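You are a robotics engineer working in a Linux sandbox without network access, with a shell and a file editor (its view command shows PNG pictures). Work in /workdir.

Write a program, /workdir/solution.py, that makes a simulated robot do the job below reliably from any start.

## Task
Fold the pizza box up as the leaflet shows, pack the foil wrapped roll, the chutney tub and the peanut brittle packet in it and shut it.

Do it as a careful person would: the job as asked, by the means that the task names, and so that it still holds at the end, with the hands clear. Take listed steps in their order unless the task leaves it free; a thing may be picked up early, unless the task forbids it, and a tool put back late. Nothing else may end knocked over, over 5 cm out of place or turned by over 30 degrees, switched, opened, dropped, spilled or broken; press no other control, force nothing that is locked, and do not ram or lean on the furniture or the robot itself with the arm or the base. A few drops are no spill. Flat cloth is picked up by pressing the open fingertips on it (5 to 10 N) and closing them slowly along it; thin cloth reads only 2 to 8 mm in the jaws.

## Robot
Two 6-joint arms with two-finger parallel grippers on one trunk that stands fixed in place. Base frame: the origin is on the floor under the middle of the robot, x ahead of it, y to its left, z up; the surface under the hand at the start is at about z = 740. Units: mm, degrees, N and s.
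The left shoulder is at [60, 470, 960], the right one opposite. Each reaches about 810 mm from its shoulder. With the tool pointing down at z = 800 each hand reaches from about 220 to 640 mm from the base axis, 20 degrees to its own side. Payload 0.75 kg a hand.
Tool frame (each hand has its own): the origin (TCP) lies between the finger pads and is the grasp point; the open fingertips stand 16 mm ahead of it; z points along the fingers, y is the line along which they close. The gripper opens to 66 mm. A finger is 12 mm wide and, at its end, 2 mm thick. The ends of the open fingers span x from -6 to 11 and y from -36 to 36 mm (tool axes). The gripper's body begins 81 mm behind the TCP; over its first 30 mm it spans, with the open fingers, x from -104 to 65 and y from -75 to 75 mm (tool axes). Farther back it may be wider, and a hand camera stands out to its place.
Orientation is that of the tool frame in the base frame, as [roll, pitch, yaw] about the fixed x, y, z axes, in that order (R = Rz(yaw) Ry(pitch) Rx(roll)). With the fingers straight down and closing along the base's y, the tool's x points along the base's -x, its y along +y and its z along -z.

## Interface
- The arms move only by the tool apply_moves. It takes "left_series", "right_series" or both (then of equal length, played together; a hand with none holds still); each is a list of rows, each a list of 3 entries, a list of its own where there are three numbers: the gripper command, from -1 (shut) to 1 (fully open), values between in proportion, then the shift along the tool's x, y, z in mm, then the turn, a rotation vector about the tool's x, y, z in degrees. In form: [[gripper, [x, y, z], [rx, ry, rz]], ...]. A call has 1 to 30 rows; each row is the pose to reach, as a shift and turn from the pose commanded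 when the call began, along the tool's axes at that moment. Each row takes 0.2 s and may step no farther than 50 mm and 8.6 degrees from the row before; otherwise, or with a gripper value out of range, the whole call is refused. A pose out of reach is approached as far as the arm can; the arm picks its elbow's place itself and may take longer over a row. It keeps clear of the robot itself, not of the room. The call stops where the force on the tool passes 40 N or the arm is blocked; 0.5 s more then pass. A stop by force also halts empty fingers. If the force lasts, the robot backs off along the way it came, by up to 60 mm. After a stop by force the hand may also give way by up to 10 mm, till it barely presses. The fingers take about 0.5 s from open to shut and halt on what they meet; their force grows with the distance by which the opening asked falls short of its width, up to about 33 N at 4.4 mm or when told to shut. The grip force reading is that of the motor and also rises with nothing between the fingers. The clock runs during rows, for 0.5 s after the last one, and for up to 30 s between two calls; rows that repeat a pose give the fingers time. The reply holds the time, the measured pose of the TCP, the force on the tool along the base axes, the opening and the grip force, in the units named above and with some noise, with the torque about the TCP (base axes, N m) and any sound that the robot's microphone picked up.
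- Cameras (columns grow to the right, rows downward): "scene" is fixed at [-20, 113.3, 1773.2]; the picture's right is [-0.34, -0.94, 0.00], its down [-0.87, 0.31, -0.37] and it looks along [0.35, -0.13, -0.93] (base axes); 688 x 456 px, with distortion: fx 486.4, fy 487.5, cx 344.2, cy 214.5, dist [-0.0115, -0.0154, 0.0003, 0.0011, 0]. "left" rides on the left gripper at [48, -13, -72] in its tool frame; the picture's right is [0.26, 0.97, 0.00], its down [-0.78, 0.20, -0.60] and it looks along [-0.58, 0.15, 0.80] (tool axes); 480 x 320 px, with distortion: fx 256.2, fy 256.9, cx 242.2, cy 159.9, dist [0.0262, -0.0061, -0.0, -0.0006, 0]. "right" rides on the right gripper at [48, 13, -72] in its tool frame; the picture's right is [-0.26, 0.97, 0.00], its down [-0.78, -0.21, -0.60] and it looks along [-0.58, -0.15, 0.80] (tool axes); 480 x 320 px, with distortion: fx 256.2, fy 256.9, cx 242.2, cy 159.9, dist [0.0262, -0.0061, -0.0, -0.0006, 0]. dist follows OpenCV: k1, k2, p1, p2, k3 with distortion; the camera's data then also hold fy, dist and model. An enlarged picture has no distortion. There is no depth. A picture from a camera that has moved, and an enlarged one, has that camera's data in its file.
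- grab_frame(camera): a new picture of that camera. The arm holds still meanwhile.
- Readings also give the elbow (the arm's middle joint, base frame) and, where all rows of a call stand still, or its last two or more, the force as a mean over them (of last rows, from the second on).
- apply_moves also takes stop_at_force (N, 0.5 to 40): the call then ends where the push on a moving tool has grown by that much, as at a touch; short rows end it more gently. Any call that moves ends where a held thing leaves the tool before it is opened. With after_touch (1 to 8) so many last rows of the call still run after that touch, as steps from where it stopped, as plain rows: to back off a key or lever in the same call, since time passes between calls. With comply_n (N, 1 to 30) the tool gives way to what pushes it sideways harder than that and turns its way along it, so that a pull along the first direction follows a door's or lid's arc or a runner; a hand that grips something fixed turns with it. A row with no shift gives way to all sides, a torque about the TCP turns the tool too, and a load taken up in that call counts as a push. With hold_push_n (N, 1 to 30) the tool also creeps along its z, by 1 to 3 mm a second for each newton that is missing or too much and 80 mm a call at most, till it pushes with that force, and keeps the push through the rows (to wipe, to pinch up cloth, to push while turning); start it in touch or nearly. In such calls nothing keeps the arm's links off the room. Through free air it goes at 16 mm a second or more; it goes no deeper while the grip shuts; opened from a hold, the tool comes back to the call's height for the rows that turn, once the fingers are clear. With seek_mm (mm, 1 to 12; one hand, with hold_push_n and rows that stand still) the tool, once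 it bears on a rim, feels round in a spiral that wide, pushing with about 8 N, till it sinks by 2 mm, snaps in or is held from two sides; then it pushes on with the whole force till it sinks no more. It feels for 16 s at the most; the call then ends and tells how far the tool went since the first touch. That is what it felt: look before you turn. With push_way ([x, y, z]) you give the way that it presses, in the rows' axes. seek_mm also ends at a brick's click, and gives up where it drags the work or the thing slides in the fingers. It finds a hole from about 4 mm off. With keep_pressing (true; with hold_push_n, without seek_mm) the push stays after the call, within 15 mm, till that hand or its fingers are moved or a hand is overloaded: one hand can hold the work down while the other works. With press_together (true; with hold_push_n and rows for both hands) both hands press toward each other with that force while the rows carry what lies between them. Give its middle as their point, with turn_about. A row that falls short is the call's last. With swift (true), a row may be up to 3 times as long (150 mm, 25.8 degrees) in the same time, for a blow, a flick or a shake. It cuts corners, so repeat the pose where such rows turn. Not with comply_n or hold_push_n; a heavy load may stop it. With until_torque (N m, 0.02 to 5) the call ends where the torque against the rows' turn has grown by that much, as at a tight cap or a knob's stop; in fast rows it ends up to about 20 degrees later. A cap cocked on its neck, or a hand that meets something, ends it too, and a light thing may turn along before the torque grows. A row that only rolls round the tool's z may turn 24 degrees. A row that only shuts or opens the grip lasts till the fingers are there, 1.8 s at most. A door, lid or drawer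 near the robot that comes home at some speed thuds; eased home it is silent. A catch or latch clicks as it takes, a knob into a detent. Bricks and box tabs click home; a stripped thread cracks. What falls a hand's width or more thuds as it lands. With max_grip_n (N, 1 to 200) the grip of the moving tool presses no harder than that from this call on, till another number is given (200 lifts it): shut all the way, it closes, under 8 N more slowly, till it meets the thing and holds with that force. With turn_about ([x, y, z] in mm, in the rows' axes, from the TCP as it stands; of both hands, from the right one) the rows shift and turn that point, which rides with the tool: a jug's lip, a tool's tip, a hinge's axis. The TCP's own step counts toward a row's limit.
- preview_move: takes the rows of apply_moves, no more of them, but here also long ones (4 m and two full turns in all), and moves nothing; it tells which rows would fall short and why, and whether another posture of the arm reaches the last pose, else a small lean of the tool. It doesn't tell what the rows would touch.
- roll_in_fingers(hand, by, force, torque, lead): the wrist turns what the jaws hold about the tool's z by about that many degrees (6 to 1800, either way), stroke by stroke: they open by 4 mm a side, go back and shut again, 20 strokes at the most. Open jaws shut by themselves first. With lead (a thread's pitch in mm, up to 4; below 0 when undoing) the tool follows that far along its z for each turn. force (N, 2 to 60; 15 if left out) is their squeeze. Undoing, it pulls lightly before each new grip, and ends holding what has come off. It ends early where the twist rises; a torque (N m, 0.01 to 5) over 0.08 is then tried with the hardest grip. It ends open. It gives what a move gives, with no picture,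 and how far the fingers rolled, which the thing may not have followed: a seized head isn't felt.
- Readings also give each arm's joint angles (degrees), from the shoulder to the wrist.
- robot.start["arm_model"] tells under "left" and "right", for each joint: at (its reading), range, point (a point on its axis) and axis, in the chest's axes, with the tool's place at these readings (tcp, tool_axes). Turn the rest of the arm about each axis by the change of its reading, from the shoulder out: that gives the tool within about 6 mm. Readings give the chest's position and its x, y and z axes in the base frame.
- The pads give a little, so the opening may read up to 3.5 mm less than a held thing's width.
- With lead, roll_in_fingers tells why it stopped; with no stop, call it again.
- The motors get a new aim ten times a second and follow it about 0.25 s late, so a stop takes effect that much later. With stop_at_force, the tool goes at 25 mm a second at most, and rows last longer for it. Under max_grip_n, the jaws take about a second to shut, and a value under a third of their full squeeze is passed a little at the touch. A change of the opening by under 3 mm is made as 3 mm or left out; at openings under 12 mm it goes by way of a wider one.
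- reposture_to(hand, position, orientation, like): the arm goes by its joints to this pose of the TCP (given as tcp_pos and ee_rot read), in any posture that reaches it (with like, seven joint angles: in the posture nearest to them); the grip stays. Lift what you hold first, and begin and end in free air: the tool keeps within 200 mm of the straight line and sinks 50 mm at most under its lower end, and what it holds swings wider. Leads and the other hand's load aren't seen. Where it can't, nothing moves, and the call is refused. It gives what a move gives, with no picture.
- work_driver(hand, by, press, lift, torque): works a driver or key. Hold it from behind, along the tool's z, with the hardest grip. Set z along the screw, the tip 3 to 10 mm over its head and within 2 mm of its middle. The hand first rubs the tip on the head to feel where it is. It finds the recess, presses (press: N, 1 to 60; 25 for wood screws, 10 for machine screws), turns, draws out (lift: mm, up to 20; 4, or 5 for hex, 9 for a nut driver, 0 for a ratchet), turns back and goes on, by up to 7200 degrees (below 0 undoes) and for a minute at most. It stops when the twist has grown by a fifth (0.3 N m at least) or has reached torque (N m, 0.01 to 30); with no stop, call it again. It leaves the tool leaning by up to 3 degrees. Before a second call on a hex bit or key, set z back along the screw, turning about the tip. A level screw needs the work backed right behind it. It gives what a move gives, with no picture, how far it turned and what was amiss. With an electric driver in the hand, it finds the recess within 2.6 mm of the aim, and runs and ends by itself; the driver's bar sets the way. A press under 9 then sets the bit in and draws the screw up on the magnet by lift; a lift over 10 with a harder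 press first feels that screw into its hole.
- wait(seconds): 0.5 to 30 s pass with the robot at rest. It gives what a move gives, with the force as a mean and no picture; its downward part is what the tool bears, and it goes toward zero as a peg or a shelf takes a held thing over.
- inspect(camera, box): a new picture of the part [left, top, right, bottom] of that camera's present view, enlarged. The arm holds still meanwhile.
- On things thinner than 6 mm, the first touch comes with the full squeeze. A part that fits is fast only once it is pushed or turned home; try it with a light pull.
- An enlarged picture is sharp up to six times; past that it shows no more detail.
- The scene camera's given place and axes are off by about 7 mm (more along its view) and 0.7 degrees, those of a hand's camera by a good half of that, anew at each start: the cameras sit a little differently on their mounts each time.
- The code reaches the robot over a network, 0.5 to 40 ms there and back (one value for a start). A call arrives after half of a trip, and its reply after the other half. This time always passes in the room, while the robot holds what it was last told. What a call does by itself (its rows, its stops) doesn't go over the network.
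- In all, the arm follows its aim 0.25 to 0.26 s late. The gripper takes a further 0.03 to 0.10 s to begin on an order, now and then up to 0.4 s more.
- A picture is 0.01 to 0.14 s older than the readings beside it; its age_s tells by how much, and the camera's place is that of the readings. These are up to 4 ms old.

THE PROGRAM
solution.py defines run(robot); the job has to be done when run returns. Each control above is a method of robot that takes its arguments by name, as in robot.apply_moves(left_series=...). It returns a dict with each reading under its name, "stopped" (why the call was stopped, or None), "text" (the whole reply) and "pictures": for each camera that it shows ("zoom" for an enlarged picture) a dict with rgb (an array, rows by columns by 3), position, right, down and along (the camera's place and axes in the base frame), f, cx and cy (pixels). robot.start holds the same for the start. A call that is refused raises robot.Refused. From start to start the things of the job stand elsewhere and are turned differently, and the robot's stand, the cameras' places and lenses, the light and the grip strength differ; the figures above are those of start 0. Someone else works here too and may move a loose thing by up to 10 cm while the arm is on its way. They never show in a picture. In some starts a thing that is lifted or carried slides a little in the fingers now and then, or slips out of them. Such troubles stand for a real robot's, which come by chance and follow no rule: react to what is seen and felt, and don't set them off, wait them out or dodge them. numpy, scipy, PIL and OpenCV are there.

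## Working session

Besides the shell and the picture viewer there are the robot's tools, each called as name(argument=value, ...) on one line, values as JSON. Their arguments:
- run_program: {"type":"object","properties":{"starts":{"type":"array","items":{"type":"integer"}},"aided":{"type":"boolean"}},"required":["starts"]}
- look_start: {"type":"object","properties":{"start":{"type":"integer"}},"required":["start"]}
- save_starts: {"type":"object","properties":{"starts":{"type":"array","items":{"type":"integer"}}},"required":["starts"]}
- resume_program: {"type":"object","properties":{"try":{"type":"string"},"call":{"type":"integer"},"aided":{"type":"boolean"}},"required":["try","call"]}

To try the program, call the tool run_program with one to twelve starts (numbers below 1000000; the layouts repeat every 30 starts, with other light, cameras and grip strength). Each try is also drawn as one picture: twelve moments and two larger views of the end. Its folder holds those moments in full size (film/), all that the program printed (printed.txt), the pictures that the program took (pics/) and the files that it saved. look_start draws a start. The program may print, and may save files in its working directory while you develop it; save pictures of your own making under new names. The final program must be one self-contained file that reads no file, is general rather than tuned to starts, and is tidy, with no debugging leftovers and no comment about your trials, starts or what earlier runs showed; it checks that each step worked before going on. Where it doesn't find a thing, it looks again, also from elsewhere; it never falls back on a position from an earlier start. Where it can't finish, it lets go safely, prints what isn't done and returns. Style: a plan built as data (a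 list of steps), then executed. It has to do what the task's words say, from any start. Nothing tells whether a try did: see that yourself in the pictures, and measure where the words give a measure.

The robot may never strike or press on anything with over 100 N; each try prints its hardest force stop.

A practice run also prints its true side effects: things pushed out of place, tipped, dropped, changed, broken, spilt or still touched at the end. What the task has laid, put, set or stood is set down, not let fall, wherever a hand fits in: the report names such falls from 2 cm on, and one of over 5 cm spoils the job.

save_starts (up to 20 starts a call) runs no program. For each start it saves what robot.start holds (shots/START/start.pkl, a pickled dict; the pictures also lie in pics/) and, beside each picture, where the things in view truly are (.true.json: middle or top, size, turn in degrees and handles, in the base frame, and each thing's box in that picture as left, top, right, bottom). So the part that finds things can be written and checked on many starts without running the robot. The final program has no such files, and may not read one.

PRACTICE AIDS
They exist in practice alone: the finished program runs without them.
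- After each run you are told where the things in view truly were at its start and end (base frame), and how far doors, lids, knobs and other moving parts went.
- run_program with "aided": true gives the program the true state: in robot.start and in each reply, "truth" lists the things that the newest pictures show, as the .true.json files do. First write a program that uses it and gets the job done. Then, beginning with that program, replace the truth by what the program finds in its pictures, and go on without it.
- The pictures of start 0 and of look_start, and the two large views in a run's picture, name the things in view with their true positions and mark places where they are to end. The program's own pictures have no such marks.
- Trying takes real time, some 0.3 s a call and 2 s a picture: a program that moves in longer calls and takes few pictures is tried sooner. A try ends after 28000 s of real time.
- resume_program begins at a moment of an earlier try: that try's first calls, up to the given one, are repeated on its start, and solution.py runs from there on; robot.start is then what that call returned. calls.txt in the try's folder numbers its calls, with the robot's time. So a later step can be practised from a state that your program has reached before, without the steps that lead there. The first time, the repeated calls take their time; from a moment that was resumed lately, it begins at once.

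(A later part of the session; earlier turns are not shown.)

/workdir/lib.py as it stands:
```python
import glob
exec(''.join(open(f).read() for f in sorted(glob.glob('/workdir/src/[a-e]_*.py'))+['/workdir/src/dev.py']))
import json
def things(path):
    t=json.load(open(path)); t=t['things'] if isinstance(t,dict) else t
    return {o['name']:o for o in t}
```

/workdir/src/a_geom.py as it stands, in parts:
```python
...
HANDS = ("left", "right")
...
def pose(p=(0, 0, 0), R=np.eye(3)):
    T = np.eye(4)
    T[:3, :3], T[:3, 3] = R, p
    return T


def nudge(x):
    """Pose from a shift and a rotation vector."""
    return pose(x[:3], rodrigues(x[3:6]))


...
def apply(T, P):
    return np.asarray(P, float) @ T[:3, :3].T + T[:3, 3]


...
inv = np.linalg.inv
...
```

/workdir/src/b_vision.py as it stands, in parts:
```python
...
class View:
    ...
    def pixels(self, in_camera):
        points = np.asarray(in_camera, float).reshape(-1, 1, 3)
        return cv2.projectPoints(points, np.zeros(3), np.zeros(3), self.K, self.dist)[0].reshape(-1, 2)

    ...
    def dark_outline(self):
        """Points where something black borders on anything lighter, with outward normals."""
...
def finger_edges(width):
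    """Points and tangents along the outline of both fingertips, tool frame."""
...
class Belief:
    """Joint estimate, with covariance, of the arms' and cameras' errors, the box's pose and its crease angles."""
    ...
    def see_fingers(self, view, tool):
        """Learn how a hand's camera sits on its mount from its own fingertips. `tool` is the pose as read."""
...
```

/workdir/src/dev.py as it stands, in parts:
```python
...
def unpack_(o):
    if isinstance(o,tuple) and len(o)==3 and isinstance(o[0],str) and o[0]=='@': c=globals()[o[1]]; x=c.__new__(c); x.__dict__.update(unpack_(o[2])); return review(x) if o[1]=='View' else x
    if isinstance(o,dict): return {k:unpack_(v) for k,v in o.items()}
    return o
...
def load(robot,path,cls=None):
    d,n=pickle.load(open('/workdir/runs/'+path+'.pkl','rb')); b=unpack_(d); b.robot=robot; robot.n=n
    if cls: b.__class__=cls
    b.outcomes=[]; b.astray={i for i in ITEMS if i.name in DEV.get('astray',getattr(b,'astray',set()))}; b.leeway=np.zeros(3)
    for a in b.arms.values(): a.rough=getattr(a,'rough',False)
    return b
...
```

```bash
cd /workdir && sed -n '/== 14.1/,$p' runs/101_start74/log.txt | cut -c1-160 | head -90
```

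```text
== 14.1 fold the inner wall down into its slots (call 450, 1052s)
451 look 97 367,-72,-0 e-6,3,1 ffe=91
456 hold r 23,-60,41 -23,-60,42 e 0,0,-3 w 46.3 0.1 | ns=92 fs=90 front=46 ffe=86 nbe=83 
460 up l 26,90,39 26,56,73 e 1,2,0 w 48.2 0.9 | 373,-75,742 -1 t0 front=83 ffe=89 fbe=83 
461 (3, 85, 36, 0) l 26,89,36 27,51,62 e 1,2,0 w 45.4 0.1 | 373,-75,741 -1 t0 front=85 inner=91 
462 (5, 102, 33, 1) l 27,89,33 27,52,50 e 2,2,0 w 41.0 0.6 | top=3 inner=108 
463 (8, 120, 29, 3) l 27,89,29 27,56,38 e 2,1,0 w 33.6 1.0 | top=5 inner=125 
464 (12, 138, 24, 5) l 27,86,28 27,65,32 e 2,-1,4 w 22.1 3.0 | front=90 top=8 inner=140 
465 (25, 140, 20, 6) l 25,85,24 25,68,28 e 0,-4,4 w 17.5 16.1 | top=20 inner=137 
467 shut l 24,86,24 24,78,24 e -1,-2,6 w 8.4 17.1 | 372,-74,741 0 t0 top=57 inner=122 fbe=81 
   CLEAR 470 8 at 36/38
476 touch r -56,83,56 -56,83,56 e -1,-1,0 w 0.0 21.0 | 372,-75,742 -1 t0 top=59 inner=120 
478 eased l 24,86,23 24,77,23 e -1,-2,5 w 8.9 6.6 | 372,-75,742 -1 t1 
479 18 r -56,83,56 -56,83,56 e -1,0,2 w 0.0 20.8 | 373,-74,742 0 t0 top=62 inner=116 
480 23 r -56,83,55 -56,83,55 e -1,0,1 w 0.0 21.0 | ns=88 top=65 inner=113 
TEXT 481 ['heard: click, click']
481 28 r -56,82,54 -56,82,54 e -1,-1,0 w 0.0 20.9 | top=80 inner=100 
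482 33 r -55,82,53 -55,82,53 e 0,-1,-1 w 0.0 20.8 | 
483 38 r -56,81,53 -56,81,53 e -1,-2,-1 w 0.0 20.8 | top=86 inner=94 
484 pressed r -56,82,52 -56,82,52 e -1,-2,-2 w 0.0 20.7 | top=92 inner=88 
TEXT 486 ['right hand out of reach, approached as far as the arm can: row 1 (row 1: the arm would meet the other arm; short by 21.0 mm and 0.0 degrees)']
TROUBLE 486 right hand out of reach, approached as far as the arm can: row 1 (row 1: the arm would meet the other arm
   CLEAR 487 9 at 0/8
491 look 98 85 71 367,-70,0 e-5,3,1 ns=89 fs=90 front=90 top=90 inner=90 nfe=90
== 14.2 fold the inner wall down into its slots (call 491, 1135s)
492 look 98 367,-70,0 e-5,3,1
499 hold r 22,-59,43 -25,-58,44 e -1,2,-1 w 46.3 0.9 | 377,-72,741 0 t0 ns=92 
504 up l 24,86,40 24,52,74 e -1,-2,0 w 48.2 0.0 | 378,-73,742 -1 t1 
505 (3, 85, 36, 0) l 24,86,36 24,48,61 e -1,-2,0 w 45.4 0.0 | 
506 (5, 102, 33, 1) l 23,87,32 23,49,48 e -2,-1,-1 w 41.3 0.0 | 
507 (8, 120, 29, 3) l 22,87,27 22,56,35 e -3,-1,-2 w 32.4 0.0 | 378,-73,742 -1 t0 
508 (12, 138, 24, 5) l 21,88,21 21,66,25 e -4,0,-3 w 22.6 0.0 | 379,-74,742 -1 t0 
509 (25, 140, 20, 6) l 19,87,12 19,71,15 e -6,-1,-8 w 16.1 0.1 | 378,-74,741 -1 t0 
511 shut l 20,85,18 20,77,18 e -5,-2,0 w 8.4 26.1 | 378,-73,742 -1 t1 
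   CLEAR 514 9 at 36/38
520 touch r -56,82,54 -56,82,54 e -1,-1,-2 w 0.0 21.3 | 381,-71,743 -1 t1 
521 eased l 23,88,19 23,79,19 e -2,0,1 w 9.1 4.7 | 
522 18 r -57,82,53 -57,82,53 e -2,-1,-1 w 0.0 21.3 | 
523 23 r -56,82,52 -56,82,52 e -1,-1,-2 w 0.0 20.5 | 
524 28 r -56,82,52 -56,82,52 e -1,-2,-2 w 0.0 21.4 | 381,-70,743 -1 t1 
525 33 r -56,82,52 -56,82,52 e -1,-2,-2 w 0.0 20.7 | 381,-70,743 0 t1 
526 38 r -56,81,52 -56,81,52 e -1,-2,-2 w 0.0 21.0 | 382,-70,742 0 t1 
527 pressed r -56,81,52 -56,81,52 e -1,-2,-2 w 0.0 21.0 | 382,-70,742 0 t0 top=94 inner=87 
532 touch r -55,84,53 -55,84,53 e 0,-1,-3 w 0.0 21.2 | 381,-70,742 -1 t0 
533 eased l 24,89,18 24,79,18 e -1,1,0 w 9.1 4.9 | 381,-70,742 -1 t1 
534 18 r -55,85,52 -55,85,52 e 0,-1,-2 w 0.0 21.6 | 381,-70,743 -1 t1 
535 23 r -55,85,52 -55,85,52 e 0,-1,-2 w 0.0 20.8 | 381,-70,742 -1 t0 
536 28 r -55,84,52 -55,84,52 e 0,-1,-2 w 0.0 21.1 | 382,-69,742 0 t0 
537 33 r -55,84,52 -55,84,52 e 0,-1,-2 w 0.0 21.1 | 
538 38 r -55,85,52 -55,85,52 e 0,-1,-2 w 0.0 20.6 | 
539 pressed r -55,85,52 -55,85,52 e 0,-1,-2 w 0.0 21.1 | 
543 touch r -56,81,53 -56,81,53 e -1,-1,-3 w 0.0 21.1 | 381,-69,742 -1 t0 
544 eased l 24,89,18 24,80,18 e -1,1,0 w 9.1 4.5 | 382,-70,742 -1 t0 
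545 18 r -55,81,51 -55,81,51 e 0,-1,-3 w 0.0 21.0 | 
546 23 r -55,81,51 -55,81,51 e 0,-1,-3 w 0.0 21.5 | 382,-69,742 0 t0 
547 28 r -55,81,51 -55,81,51 e 0,-1,-3 w 0.0 21.2 | 
548 33 r -55,81,51 -55,81,51 e 0,-1,-3 w 0.0 21.3 | 
549 38 r -55,81,51 -55,81,51 e 0,-1,-3 w 0.0 21.6 | 
550 pressed r -55,81,51 -55,81,51 e 0,-1,-3 w 0.0 21.3 | 
556 touch r -57,84,53 -57,84,53 e -2,-1,-3 w 0.0 21.2 | 
557 eased l 24,90,19 24,81,19 e -1,2,1 w 9.1 4.6 | 382,-69,743 0 t1 
558 18 r -58,84,52 -58,84,52 e -3,-1,-2 w 0.0 20.9 | 382,-69,743 -1 t1 
559 23 r -57,84,52 -57,84,52 e -2,-1,-2 w 0.0 21.3 | 
560 28 r -57,84,52 -57,84,52 e -2,-1,-2 w 0.0 21.6 | 
561 33 r -57,84,52 -57,84,52 e -2,-1,-2 w 0.0 21.1 | 
562 38 r -57,84,52 -57,84,52 e -2,-1,-2 w 0.0 21.1 | 382,-69,742 -1 t1 
563 pressed r -57,84,52 -57,84,52 e -2,-1,-2 w 0.0 21.1 | 382,-69,742 -1 t0 
573 look 97/100 97/100 82/91 377,-66,0 e-5,3,1
== 14.3 fold the inner wall down into its slots (call 573, 1291s)
574 look 98 377,-66,0 e-5,3,1
581 hold r 21,-60,44 -25,-60,46 e -2,0,0 w 46.8 1.4 | 387,-69,741 -1 t0 fs=91 nbe=85 
585 up l 23,87,39 23,53,73 e -2,-1,0 w 48.2 0.0 | 388,-70,741 -1 t0 
586 (3, 85, 36, 0) l 24,86,35 24,48,61 e -1,-1,-1 w 45.4 0.1 | 
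587 (5, 102, 33, 1) l 23,87,32 23,49,49 e -2,-1,-1 w 42.2 0.1 | 
588 (8, 120, 29, 3) l 23,88,27 23,55,36 e -2,0,-2 w 33.4 0.1 | 
589 (12, 138, 24, 5) l 22,88,21 22,66,25 e -3,1,-3 w 22.6 0.1 | 388,-70,741 -2 t0 nbe=87 
590 (25, 140, 20, 6) l 21,87,14 21,72,17 e -4,-1,-6 w 15.4 0.5 | 
592 shut l 21,86,19 21,77,19 e -4,-2,1 w 8.4 27.3 | 388,-69,743 -1 t1 
   CLEAR 595 8 at 36/38
601 touch r -55,82,56 -55,82,56 e 0,-1,0 w 0.0 0.1 | 390,-67,743 -1 t1 nbe=85 
602 eased l 23,88,20 23,79,19 e -2,0,2 w 9.1 4.6 | 390,-67,744 -1 t1 
603 18 r -56,82,53 -56,82,53 e -1,-2,-1 w 0.0 0.1 | 391,-67,744 -1 t2 
604 23 r -56,82,52 -56,82,52 e -1,-1,-2 w 0.0 0.1 | 
605 28 r -56,82,52 -56,82,52 e -1,-1,-2 w 0.0 0.1 | 391,-67,744 -1 t1 
606 33 r -56,82,52 -56,82,52 e -1,-1,-2 w 0.0 0.1 | 391,-67,743 -1 t1 
607 38 r -56,81,52 -56,81,52 e -1,-2,-2 w 0.0 0.1 | 
608 pressed r -56,82,52 -56,82,52 e -1,-2,-2 w 0.0 0.0 | 391,-66,742 -1 t1 
615 touch r -55,85,54 -55,85,54 e 0,0,-2 w 0.0 0.1 | 391,-66,743 -1 t0 
616 eased l 24,88,18 24,79,18 e -1,0,0 w 9.1 4.5 | 392,-67,743 -1 t1 
617 18 r -55,84,53 -55,84,53 e 0,-1,-1 w 0.0 0.2 | 
```

```bash
cd /workdir && sed -n '/== 14.4/,$p' runs/101_start74/log.txt | cut -c1-190 | tail -12; cat tmp/calls.py; python3 tmp/calls.py 101_start74 right 483 488; grep -h "meet the other" runs/09*/log.txt runs/10*/log.txt | grep TEXT | cut -c1-160; grep -h CLEAR runs/099*/log.txt runs/101*/log.txt | awk '{print $3,$5}' | sort | uniq -c
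```

```text
711 eased l 23,89,16 23,79,16 e -2,1,-2 w 9.1 4.8 | 374,-63,742 -1 t0 
712 18 r -55,85,52 -55,85,52 e 0,-1,-2 w 0.0 20.1 | 
713 23 r -55,84,52 -55,84,52 e 0,-1,-2 w 0.0 20.0 | 
714 28 r -55,85,52 -55,85,52 e 0,-1,-2 w 0.0 19.6 | 374,-62,742 -1 t0 
715 33 r -55,85,52 -55,85,52 e 0,-1,-2 w 0.0 20.3 | 375,-62,742 -1 t0 
716 38 r -55,85,52 -55,85,52 e 0,-1,-2 w 0.0 19.9 | 
717 pressed r -55,85,52 -55,85,52 e 0,-1,-2 w 0.0 19.8 | 
TEXT 718 ['right hand out of reach, approached as far as the arm can: row 7 (row 7: the arm would meet the other arm; short by 4.0 mm and 0.0 degrees)']
TROUBLE 718 right hand out of reach, approached as far as the arm can: row 7 (row 7: the arm would meet the other arm
723 look 97 98 84 369,-59,0 e-6,3,1
FAILED fold the inner wall down into its slots right hand out of reach, approached as far as the arm can: row 7 (row 7: the arm would meet the other arm
END sim 1577.7 real 1038 cpu 33
import sys; sys.path.insert(0,'/workdir')
from lib import *
calls=pickle.load(open(glob.glob(f'runs/{sys.argv[1]}/calls.pkl')[0],'rb')); h=sys.argv[2]
for n in range(int(sys.argv[3]),int(sys.argv[4])+1):
    name,kw,r=calls[n-1]
    if h+'_tcp_pos' in r: print(n,name[:5],len(kw.get(h+'_series',[])),r[h+'_tcp_pos'],r[h+'_ee_rot'],'F',r[h+'_contact_force'],'w',r[h+'_grip_width'],r[h+'_grip_force'],(r.get('stopped') or '')[:30])
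483 apply 7 [311.3, 5.4, 810.1] [-155.7, 9.0, -86.3] F [-0.6, -3.0, 32.0] w 0.0 20.8 
484 wait 0 [311.3, 5.5, 809.4] [-155.7, 9.0, -86.3] F [-1.1, -3.2, 32.6] w 0.0 20.7 
485 apply 7 [312.2, 7.0, 824.5] [-155.3, 9.3, -86.1] F [0.4, 0.7, -7.4] w 0.0 21.1 
486 apply 4 [311.8, 4.8, 829.8] [-155.2, 9.8, -86.0] F [3.4, 12.0, -4.2] w 0.0 20.8 
487 apply 8 [284.3, -9.3, 897.6] [-155.0, 10.2, -86.5] F [5.0, 12.4, -4.4] w 12.0 0.0 
488 apply 22 [264.9, -565.1, 1001.5] [179.6, -0.5, 179.6] F [7.5, -3.6, 1.3] w 63.6 0.1 
TEXT 486 ['right hand out of reach, approached as far as the arm can: row 1 (row 1: the arm would meet the other arm; short by 21.0 mm and 0.0 degrees)']
TEXT 718 ['right hand out of reach, approached as far as the arm can: row 7 (row 7: the arm would meet the other arm; short by 4.0 mm and 0.0 degrees)']
      2 8 36/38
      1 9 0/8
      1 9 36/38
```

```bash
cd /workdir && sed -n '/== 5.1/,$p' runs/101_start75/log.txt | cut -c1-190 | head -20; python3 tmp/calls.py 101_start75 right 83 88;  sed -n '/== 5.1/,/== 6.1/p' runs/101_start65/log.txt | cut -c1-190 | head -30; python3 tmp/calls.py 101_start65 right 105 110
```

```text
== 5.1 slide the blank into place (call 83, 141s)
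86 pin r 34,1,11 -32,1,11 e 1,1,5 w 65.9 0.0 | 328,-212,741 -4 t0 
STOP 87 stopped in row 8 (right hand): the force on the tool passed its limit at 40 N (the readings are from after the
TROUBLE 87 stopped in row 8 (right hand): the force on the tool passed its limit at 40 N (the readings are from after the stop)
90 look 99 338,-203,-3 e9,8,1
== 5.2 slide the blank into place (call 90, 161s)
94 pin r 34,1,11 -32,1,10 e 1,1,4 w 65.9 0.0 | 330,-210,741 -4 t0 
STOP 95 stopped in row 8 (right hand): the force on the tool passed its limit at 40 N (the readings are from after the
TROUBLE 95 stopped in row 8 (right hand): the force on the tool passed its limit at 40 N (the readings are from after the stop)
98 look 100 342,-198,-4 e10,8,0
== 5.3 slide the blank into place (call 98, 181s)
102 pin r 35,1,11 -31,1,10 e 2,1,5 w 66.0 0.1 | 333,-205,741 -4 t0 
STOP 103 stopped in row 8 (right hand): the force on the tool passed its limit at 40 N (the readings are from after the
TROUBLE 103 stopped in row 8 (right hand): the force on the tool passed its limit at 40 N (the readings are from after the stop)
106 look 99 344,-195,-4 e9,8,0
FAILED slide the blank into place stopped in row 8 (right hand): the force on the tool passed its limit at 40 N (the readings are from after the stop)
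END sim 201.6 real 112 cpu 7
84 apply 28 [329.4, -220.3, 891.6] [-179.0, -20.1, 86.7] F [-6.7, -4.6, 0.8] w 66.0 0.0 
85 apply 5 [329.3, -223.7, 763.3] [-179.6, -19.5, 86.5] F [4.1, 0.9, 3.9] w 66.0 0.1 
86 apply 5 [330.3, -222.1, 759.9] [-179.7, -20.1, 86.3] F [-4.2, -5.3, 24.1] w 65.9 0.0 
87 apply 20 [331.3, -220.8, 759.9] [-179.5, -19.6, 86.2] F [4.9, 2.1, 0.8] w 66.0 0.0 stopped in row 8 (right hand):
88 apply 8 [328.0, -244.2, 823.8] [-179.5, -19.5, 86.2] F [7.7, 5.5, -5.7] w 66.0 0.0 
== 5.1 slide the blank into place (call 87, 157s)
91 pin r 31,0,3 -35,-1,3 e -2,-1,-3 w 66.0 0.0 | 
96 dragged r 64,39,3 3,64,3 e 0,3,-3 w 65.7 0.0 | 376,-14,741 12 t0 
97 dragged r 63,38,3 3,64,2 e 3,5,-3 w 65.7 0.1 | 375,-15,741 12 t0 
98 dragged r 62,36,3 2,63,2 e 3,7,-3 w 65.7 0.1 | 375,-16,741 12 t0 
103 look 98 379,-20,12 e4,-2,-0
107 pin r 30,0,2 -36,-1,2 e -3,-1,-4 w 66.0 0.1 | 375,-18,741 12 t0 
STOP 109 stopped in row 28 (right hand): the force on the tool passed its limit at 40 N (the readings are from after th
TROUBLE 109 stopped in row 28 (right hand): the force on the tool passed its limit at 40 N (the readings are from after the stop)
113 look 100 379,-38,8 e4,-2,0
== 5.2 slide the blank into place (call 113, 242s)
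117 pin r 30,-1,2 -36,-2,2 e -3,-2,-4 w 66.0 0.0 | 375,-36,741 8 t0 
119 dragged r 23,-39,3 -42,-30,2 e 0,4,-3 w 66.0 0.0 | 376,-46,741 4 t0 
120 dragged r 21,-41,3 -44,-32,2 e 0,7,-3 w 66.0 0.1 | 375,-49,741 4 t0 
125 look 100 378,-51,4 e3,-1,-0
129 pin r 30,-1,2 -36,-2,2 e -3,-1,-4 w 66.0 0.1 | 375,-50,741 4 t0 
131 dragged r 28,-21,3 -37,-17,2 e 1,6,-3 w 65.7 0.1 | 376,-56,741 2 t0 
132 dragged r 25,-27,3 -40,-22,2 e 1,8,-3 w 65.7 0.0 | 374,-61,741 2 t0 
137 look 100 377,-64,2 e3,-2,-0
== 6.1 check the arms at the working place (call 137, 305s)
105 apply 29 [374.4, -27.2, 900.3] [-179.7, -19.3, 103.1] F [-9.9, -11.2, 0.4] w 66.0 0.2 
106 apply 5 [374.7, -26.7, 769.7] [-179.7, -19.4, 103.1] F [1.2, 0.6, 4.1] w 66.0 0.0 
107 apply 5 [373.7, -28.0, 757.8] [-179.5, -19.1, 103.5] F [-5.6, -6.1, 8.0] w 66.0 0.1 
108 apply 30 [380.0, -33.6, 757.9] [-179.2, -18.8, 98.7] F [-8.3, -10.9, 12.0] w 65.4 0.0 
109 apply 30 [372.5, -67.1, 757.6] [-179.7, -19.5, 93.1] F [0.7, 1.7, 0.9] w 66.0 0.0 stopped in row 28 (right hand)
110 apply 8 [372.7, -93.5, 820.8] [-179.8, -19.3, 93.3] F [8.5, 9.3, -6.7] w 66.0 0.1 
```

```bash
cd /workdir && sed -n '1,/== 5.1/p' runs/101_start75/log.txt | cut -c1-190; for d in runs/099* runs/101*; do echo -n "$d: "; sed -n '/== 5.1/,/== 6.1/p' $d/log.txt | grep -m3 " pin " | awk '{split($4,a,","); split($5,b,","); printf "%s/%s ", a[3], b[3]}'; echo -n " | "; sed -n '/== 6.1/,$p' $d/log.txt | grep " pin " | awk '{split($4,a,","); split($5,b,","); printf "%s%s ", $3, int((a[3]+b[3])/2)}'; echo; done; sed -n 190,268p src/b_vision.py
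```

```text
== 0.1 find the blank (call 2, 2s)
5 look 100 332,-214,-3 e5,0,1
== 1.1 check the arms against the cameras (call 5, 5s)
8 cal l 0.97 -16,157,89 d [ 8.4  5.5 -4. ]
11 cal l 0.99 -4,217,90 d [ 1.4 -2.8  1.2]
14 cal l 0.96 -38,134,92 d [ 0.7 -0.1  0.2]
18 cal r 0.97 -6,-173,102 d [ 2.8 -0.1  8.1]
21 cal r 0.97 12,-240,84 d [ 0.4 -3.6 -2.1]
24 cal r 0.90 -37,-158,92 d [-0.9 -0.2 -0.3]
26 look 100 336,-206,-3 e9,8,1
== 2.1 put the foil wrapped roll out of the way (call 26, 46s)
31 spot f 446,176 d0,2,-0 true 442,170,752
36 lowered l 62,379,8 114,401,8 e -1,0,2 w 56.9 0.0 | 327,-214,741 -4 t0 
38 took l 74,383,6 106,397,6 e 1,0,0 w 34.8 5.5 | 
40 down l 83,438,5 85,403,6 e 0,0,1 w 34.8 6.1 | 
== 3.1 put the chutney tub out of the way (call 45, 78s)
49 spot c 393,37 d-2,1,0 true 386,30,752
52 lowered l 38,279,5 41,214,5 e -1,0,-1 w 65.8 0.1 | 
53 took l 37,271,2 39,225,2 e -3,1,-4 w 46.0 4.3 | 
56 down l -43,482,4 -9,451,4 e 0,1,0 w 46.0 3.9 | 
== 4.1 put the peanut brittle packet out of the way (call 61, 104s)
66 spot p 254,197 None true 248,192,749
69 spot p 254,197 d-5,-1,-0 true 248,192,749
74 lowered l -118,366,8 -97,425,8 e 1,-1,2 w 62.0 0.1 | 
76 took l -115,379,5 -102,417,5 e 0,1,-1 w 39.8 6.6 | 
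78 down l -79,521,5 -109,548,5 e 0,1,0 w 39.8 6.8 | 
== 5.1 slide the blank into place (call 83, 141s)
runs/099_start30: 3/3  | l5 r2 l5 l5 r2 r2 r6 r2 l3 l4 l3 l2 
runs/099_start34: 4/4 4/4 4/4  | l5 r4 r3 l5 l5 r3 r3 r7 r3 l3 l4 l3 l2 
runs/099_start35: 4/4 4/4 4/4  | l8 r3 l8 l8 r2 r2 r2 r5 r2 l6 l6 l6 l4 
runs/099_start36: 3/3 3/3  | l5 r3 l5 l5 r3 r3 r6 r3 l3 l4 l4 l2 
runs/099_start37: 3/3 3/3  | r4 l5 r2 l5 l5 r2 r2 r6 r2 l4 l4 l3 l2 
runs/099_start41: 4/4  | l7 l7 r3 l7 r3 r2 r5 r3 l6 l6 l5 l4 
runs/099_start42: 2/2 2/2  | r2 l5 r2 l5 l5 r2 r2 r4 r2 l3 l4 l4 l2 
runs/099_start44: 4/4 4/4 4/4  | 
runs/099_start49: 6/7 7/7  | l6 r7 l6 l6 r7 r6 r10 r7 l5 l4 l5 l3 
runs/099_start54: 4/5 4/4 4/4  | l6 r2 l7 l7 r2 r2 r4 r2 l5 l5 l5 l3 
runs/099_start56: 2/2 0/0 0/1  | r2 l6 l6 l6 r2 r2 r5 r2 l4 l5 l4 l3 
runs/099_start59: 3/3 3/3 4/4  | r3 l6 l6 l6 r3 r3 r6 r3 l4 l4 l4 l2 
runs/101_start60: 4/4  | r3 l5 l5 l5 r2 r2 r6 r2 l3 l4 l3 l2 
runs/101_start61: 2/2  | l5 l5 r2 l5 r2 r2 r5 r2 l3 l3 l3 l2 
runs/101_start62: 4/4  | r3 l5 r2 l5 l5 r2 r2 r5 r2 l3 l3 l3 l2 
runs/101_start64: 4/4 4/4 4/4  | l4 r3 l4 r3 l4 r2 r3 r7 r2 l3 l3 l3 l2 
runs/101_start65: 3/3 2/2 2/2  | r2 l6 l5 l6 r2 r2 r5 r2 l4 l4 l4 l3 
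runs/101_start71: 3/3  | l5 r2 l5 l5 r2 r2 r5 r2 l3 l3 l3 l2 
runs/101_start74: 5/5 5/5 5/5  | l8 r3 l7 r3 l8 r3 r3 r6 r3 r3 
runs/101_start75: 11/11 11/10 11/10  | 
runs/101_start78: 3/3  | r3 l5 r2 l6 r2 l6 r2 r2 r5 r2 l4 
runs/101_start81: 4/4 4/4 4/4  | l5 l5 l5 r2 r2 r5 r2 l3 l4 l3 l2 
runs/101_start88: 1/2  | r2 l5 l5 l5 r2 r1 r4 r1 l4 l4 l4 l2 
runs/101_start89: 2/2 2/2 2/2  | l5 r2 l5 l5 r2 r2 r2 r5 r2 l4 l4 l4 l2 


def pixel_slopes(points, n, f):
    """How far an edge moves along its normal for each mm that its point moves in the camera's frame."""
    return np.c_[n, -(n * points[:, :2]).sum(1) / points[:, 2]] * f / points[:, 2:]


class Belief:
    """Joint estimate, with covariance, of the arms' and cameras' errors, the box's pose and its crease angles."""
    JOINTS = {"left": slice(0, 6), "right": slice(6, 12)}
    FOOT = {"left": slice(12, 18), "right": slice(18, 24)}
    MOUNT = {"left": slice(24, 30), "right": slice(30, 36), "scene": slice(36, 42)}
    BOX = slice(42, 48)
    FOLDS = slice(48, 48 + len(CREASES))
    JITTER = slice(FOLDS.stop, FOLDS.stop + 6)

    def __init__(self, chains):
        self.chains = chains
        self.x = np.zeros(self.JITTER.stop)
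        joints, foot = [1.0, 1.0, 1.2, 2.5, 2.5, 2.5], [1.5] * 3 + [0.003] * 3
        mount, scene = [3, 3, 4] + [0.005] * 3, [6, 6, 12] + [0.012] * 3
        spread = joints * 2 + foot * 2 + mount * 2 + scene + [1] * 6 + [0.1] * len(CREASES) + [1] * 6
        self.P = np.diag(np.square(spread))

    def reset(self, part, value, spread):
        """Forget what is known about a part of the state and start it anew."""
        self.x[part] = value
        self.P[part, :] = 0
        self.P[:, part] = 0
        self.P[part, part] = np.diag(np.square(np.broadcast_to(spread, self.x[part].shape)))

    def put(self, box):
        """The box should have come to this pose."""
        self.reset(self.BOX, [*box[:3, 3], 0, 0, np.arctan2(box[1, 0], box[0, 0])], [10, 10, 0.2, 1e-3, 1e-3, 0.05])

    def loosen(self, shift, turn):
        """The box may have slid on the table."""
        self.P[self.BOX, self.BOX] += np.diag(np.square([shift, shift, 0, 0, 0, np.radians(turn)]))

    def expect(self, crease, angle, spread):
        i = self.FOLDS.start + CREASES.index(crease)
        self.reset(slice(i, i + 1), angle, spread)

    @property
    def box(self):
        b = self.x[self.BOX]
        return pose(b[:3], rodrigues([b[3], b[4], 0]) @ rodrigues(b[5] * Z))

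    @property
    def angles(self):
        return dict(zip(CREASES, self.x[self.FOLDS]))

    def outline(self):
        poses = panel_poses(self.angles)
        return np.vstack([apply(self.box @ poses[name], [(x, y, 0) for x, y in PANELS[name][3]]) for name in PANELS])

    def doubt(self, crease):
        i = self.FOLDS.start + CREASES.index(crease)
        return np.sqrt(self.P[i, i])

    def foot(self, hand):
        shoulder = pose(self.chains[hand].points[1])
        return shoulder @ nudge(self.x[self.FOOT[hand]]) @ inv(shoulder)

    def correction(self, hand, q):
        """Turns a pose as read at joint readings q into the true one."""
        chain = self.chains[hand]
        return self.foot(hand) @ chain.forward(q + self.x[self.JOINTS[hand]])[0] @ inv(chain.forward(q)[0])

    def joints_for(self, hand, goal, q):
        """Joint readings near q at which the tool truly stands at the goal, or None."""
        offsets = self.x[self.JOINTS[hand]]
        true = self.chains[hand].solve(inv(self.foot(hand)) @ goal, q + offsets)
        return None if true is None else true - offsets

    def eye(self, view):
        """True pose of the camera that took a picture."""
        T = view.given @ nudge(self.x[self.MOUNT[view.camera]]) @ nudge(self.x[self.JITTER])
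        return T if view.camera == "scene" else self.correction(view.camera, view.q) @ T
```

```bash
cd /workdir && sed -n 108,190p src/b_vision.py; cat > tmp/mounts.py <<'E'
import sys; sys.path.insert(0,'/workdir')
from lib import *
class R: pass
for d in sorted(glob.glob('runs/099_*')+glob.glob('runs/101_*')):
    f=d+'/s7.pkl'
    if not os.path.exists(f): f=d+'/s5.pkl'
    w=load(R(),f[5:-4],Worker); b=w.belief; s=np.sqrt(np.diag(b.P))
    print(d[5:],*[f"{h[0]} {b.x[b.MOUNT[h]][:3]} {np.degrees(b.x[b.MOUNT[h]][3:])} sz {s[b.MOUNT[h]][2]:.1f}" for h in HANDS])
E
python3 tmp/mounts.py
```

```text
        return maps.transpose(2, 0, 1)

    def dark_outline(self):
        """Points where something black borders on anything lighter, with outward normals."""
        light = self.smooth.sum(2)
        level = np.log(light)
        v, u = np.nonzero(cv2.Canny(np.clip((level - 3) * 60, 0, 255).astype(np.uint8), 25, 60, L2gradient=True))
        gy, gx = np.gradient(level)
        uv, n = np.c_[u, v].astype(float), np.c_[gx[v, u], gy[v, u]]
        n /= np.linalg.norm(n, axis=1)[:, None] + 1e-9
        dark, bright = sample(light, uv - 4 * n), sample(light, uv + 4 * n)
        good = (bright > 1.6 * dark) & (dark < 0.5 * np.percentile(light, 85))
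        uv, n, half = uv[good], n[good], (dark + bright)[good] / 2
        for _ in range(3):
            slope = np.maximum(sample(light, uv + n / 2) - sample(light, uv - n / 2), 1)
            uv = uv + n * np.clip((half - sample(light, uv)) / slope, -1, 1)[:, None]
        return self.ideal(uv), n


def project_edges(points, tangents, f):
    """Ideal pixels and picture normals of edge points given in the camera's frame."""
    xy = points[:, :2] / np.maximum(points[:, 2:], 1)
    way = tangents[:, :2] - xy * tangents[:, 2:]
    way /= np.linalg.norm(way, axis=1)[:, None] + 1e-9
    return xy * f, np.c_[way[:, 1], -way[:, 0]]


def finger_edges(width):
    """Points and tangents along the outline of both fingertips, tool frame."""
    points, tangents = [], []
    for s in (1, -1):
        y = width / 2 + 0.1
        for a, b in (((7.2, y + 2.86, 16), (13.5, y + 14.9, -14)), ((-1.5, y, 16), (6.5, y, 16)),
                     ((-2.3, y, 16), (-14.5, y + 3.5, -19))):
            a, b = vec(*a) * (1, s, 1), vec(*b) * (1, s, 1)
            points += [a + t * (b - a) for t in np.linspace(0.08, 0.92, 25)]
            tangents += [b - a] * 25
    return np.array(points), np.array(tangents)


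def placed_edges(poses, which=slice(None)):
    T = np.array(list(poses.values()))[EDGE_OWNERS[which]]
    points = np.einsum("nij,nj->ni", T[:, :3, :3], EDGE_POINTS[which]) + T[:, :3, 3]
    return points, np.einsum("nij,nj->ni", T[:, :3, :3], EDGE_TANGENTS[which])


def silhouette(view, poses):
    """Edge points on the box's outer outline: indices, ideal pixels, outward normals. Poses: camera frame."""
    points, tangents = placed_edges(poses)
    xy, n = project_edges(points, tangents, view.f)
    border = 80
    origin = view.K[:2, 2] + border
    mask = np.zeros([2 * (size + 2 * border) for size in view.rgb.shape[:2]], np.uint8)

    def corners(name, outline, heights):
        P = apply(poses[name], [(x, y, z) for z in heights for x, y in outline])
        return ((P[:, :2] / np.maximum(P[:, 2:], 10) * view.f + origin) * 32).clip(-1e7, 1e7).astype(np.int32)

    for name, panel in PANELS.items():
        if name == "inner":
            for z in (0, CARD / 2, CARD):
                cv2.fillPoly(mask, [corners(name, panel[3], [z])], 1, shift=4)
        else:
            cv2.fillConvexPoly(mask, cv2.convexHull(corners(name, panel[3], (0, CARD))), 1, shift=4)
        for slot in SLOTS if name == "floor" else ():
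            cv2.fillConvexPoly(mask, corners(name, slot, [CARD / 2]), 0, shift=4)

    def bare(p):
        u, v = np.round((p + origin) * 2).clip(-1, 1e6).astype(int).T
        inside = (u >= 0) & (v >= 0) & (u < mask.shape[1]) & (v < mask.shape[0])
        return inside & (mask[v * inside, u * inside] == 0)

    ahead, behind = bare(xy + n), bare(xy - n)
    which = np.nonzero((ahead != behind) & (points[:, 2] > 15))[0]
    return which, xy[which], np.where(ahead[:, None], n, -n)[which]


def pair(xy, n, other_xy, other_n, radius):
    """For each edge point the nearest like-facing other one, and whether it is near enough."""
    weight = 2 * radius + 3
    far, nearest = cKDTree(np.c_[other_xy, weight * other_n]).query(np.c_[xy, weight * n])
    return nearest, far < 2.5 * radius + 3

099_start30 l [ 3.3 -2.2  1.9] [0.4 0.2 0.2] sz 0.2 r [ 1.1  1.9 -1.1] [0.  0.  0.1] sz 0.2
099_start34 l [2.9 3.4 2.3] [-0.2  0.  -0.1] sz 0.2 r [-0.7  3.1  5.8] [ 0.1 -0.2 -0. ] sz 0.2
099_start35 l [0.5 2.8 4.1] [-0.   0.2  0.8] sz 0.2 r [3.9 4.9 0.9] [-0.   0.1  0.5] sz 0.3
099_start36 l [ 2.5 -2.9 -5.3] [ 0.3 -0.1  0.1] sz 0.2 r [ 0.9 -2.9 -3.7] [0.1 0.1 0.2] sz 0.2
099_start37 l [-0.2  0.8 -2.9] [-0.4  0.1 -0.3] sz 0.2 r [-2.4  3.9 -1.1] [-0.3 -0.1  0.1] sz 0.2
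099_start41 l [-3.8 -7.  -3.6] [ 0.2 -0.1 -0.1] sz 0.2 r [ 0.6  3.  -2. ] [ 0.2 -0.2 -0.1] sz 0.2
099_start42 l [ 2.9 -2.1  2.7] [-0.1  0.2  0.2] sz 0.2 r [-3.5 -0.1  2.2] [ 0.2  0.1 -0.1] sz 0.2
099_start44 l [ 2.6 -0.2  5.6] [ 0.   0.1 -0.3] sz 0.2 r [ 0.4 -1.5 -6.6] [-0.  -0.  -0.3] sz 0.3
099_start49 l [2.1 5.4 5. ] [ 0.3 -0.1 -0.2] sz 0.2 r [1.4 0.2 0.4] [ 0.1  0.7 -0.2] sz 0.3
099_start54 l [-2.  -0.6 -3.7] [-0.5  0.5  0.5] sz 0.2 r [-1.   1.3  1.6] [-0.1  0.1  0.5] sz 0.3
099_start56 l [-1.4  4.5 -0.9] [-0.1 -0.  -0.2] sz 0.2 r [ 1.2  1.6 -4.7] [-0.1  0.2  0. ] sz 0.2
099_start59 l [ 1.  -3.8 -6.4] [-0.1 -0.   0.2] sz 0.2 r [ 2.5 -2.3  1.9] [-0.2  0.1  0.3] sz 0.2
101_start60 l [ 1.7  3.7 -1.1] [-0.1 -0.  -0.1] sz 0.2 r [ 1.9  3.9 -0.9] [-0.2  0.4 -0.1] sz 0.2
101_start61 l [-2.6 -0.   4.7] [-0.2 -0.1 -0.1] sz 0.2 r [ 2.3 -1.5 -4.4] [0.1 0.  0.1] sz 0.2
101_start62 l [2.  1.8 5.2] [-0.   0.1  0. ] sz 0.2 r [-3.1  3.3  4.3] [-0.1  0.2 -0. ] sz 0.2
101_start64 l [-4.1  0.7 -8.5] [-0.3 -0.1  0.3] sz 0.2 r [-4.3  0.6  3.4] [-0.2 -0.1  0.1] sz 0.2
101_start65 l [-3.8  2.1 -3.6] [-0.2 -0.1 -0.1] sz 0.2 r [-1.   3.1 -8.3] [-0.1  0.1  0.1] sz 0.2
101_start71 l [ 1.2  1.9 -8.7] [-0.2  0.4  0.1] sz 0.2 r [-1.3 -1.3 10. ] [-0.  -0.   0.2] sz 0.2
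101_start74 l [-0.1  1.2  1.3] [ 0.  -0.3 -0.1] sz 0.2 r [-3.2 -1.1  3.1] [ 0.2  0.  -0.1] sz 0.2
101_start75 l [-0.4 -1.1 -3.2] [-0.3 -0.1  0.3] sz 0.3 r [ 2.3 -1.8 -3.6] [-0.  -0.3  0.2] sz 0.6
101_start78 l [-3.3 -0.4 -0.8] [0.1 0.1 0.2] sz 0.2 r [-2.5 -3.6 -3.3] [0.2 0.2 0.3] sz 0.2
101_start81 l [-4.3  0.9  0.8] [0.3 0.3 0.4] sz 0.2 r [-1.7  0.   8. ] [-0.  -0.   0.3] sz 0.1
101_start88 l [ 1.6 -4.4 -0.3] [-0.   0.3  0.1] sz 0.2 r [-0.4  0.9  2.2] [ 0.2 -0.3  0.3] sz 0.2
101_start89 l [-1.4  1.  -2.9] [-0.2  0.2  0.2] sz 0.2 r [-0.7  1.2  2. ] [0.2 0.1 0.2] sz 0.2
```

```bash
cd /workdir && cat > tmp/fing.py <<'E'
import sys; sys.path.insert(0,'/workdir')
from lib import *
ims=[]
for f in sys.argv[1:]:
    run,n=f.split('/'); d=unpack_(pickle.load(open(f'runs/{run}/cal{n}.pkl','rb'))); v=d['views'][0]; h=v.camera
    calls=pickle.load(open(f'runs/{run}/calls.pkl','rb')); r=calls[int(n)-2][2]
    tool=pose(r[h+'_tcp_pos'],Rotation.from_euler('xyz',r[h+'_ee_rot'],degrees=True).as_matrix())
    b=Belief(d['chains']); b.x,b.P=d['after']
    k=3; im=cv2.resize((255*(v.rgb[...,::-1]/255.)**0.6).astype(np.uint8),None,fx=k,fy=k,interpolation=cv2.INTER_CUBIC)
    seen,_=v.dark_outline()
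    for p in v.pixels(np.c_[seen/v.f,np.ones(len(seen))]): cv2.circle(im,tuple(((p+.5)*k-.5).round().astype(int).tolist()),1,(0,0,255),-1)
    T=inv(v.given@nudge(b.x[b.MOUNT[h]]))@tool
    for p in v.pixels(apply(T,finger_edges(v.width)[0])): cv2.circle(im,tuple(((p+.5)*k-.5).round().astype(int).tolist()),1,(0,255,0),-1)
    b2=Belief(d['chains']); print(f,h,'alone %.2f'%b2.see_fingers(v,tool),b2.x[b2.MOUNT[h]][:3],'now',b.x[b.MOUNT[h]][:3])
    ims.append(im[180:780])
cv2.imwrite('tmp/a.png',np.vstack(ims))
E
python3 tmp/fing.py 101_start75/18 101_start75/21 101_start75/24
```

```text
101_start75/18 right alone 0.43 [ 1.8 -2.  -2.6] now [ 1.9 -1.8 -3. ]
101_start75/21 right alone 0.29 [-0.5 -4.5  1.7] now [ 1.9 -1.7 -3.6]
101_start75/24 right alone 0.93 [ -0.3   1.9 -12.8] now [ 2.3 -1.8 -3.6]
```

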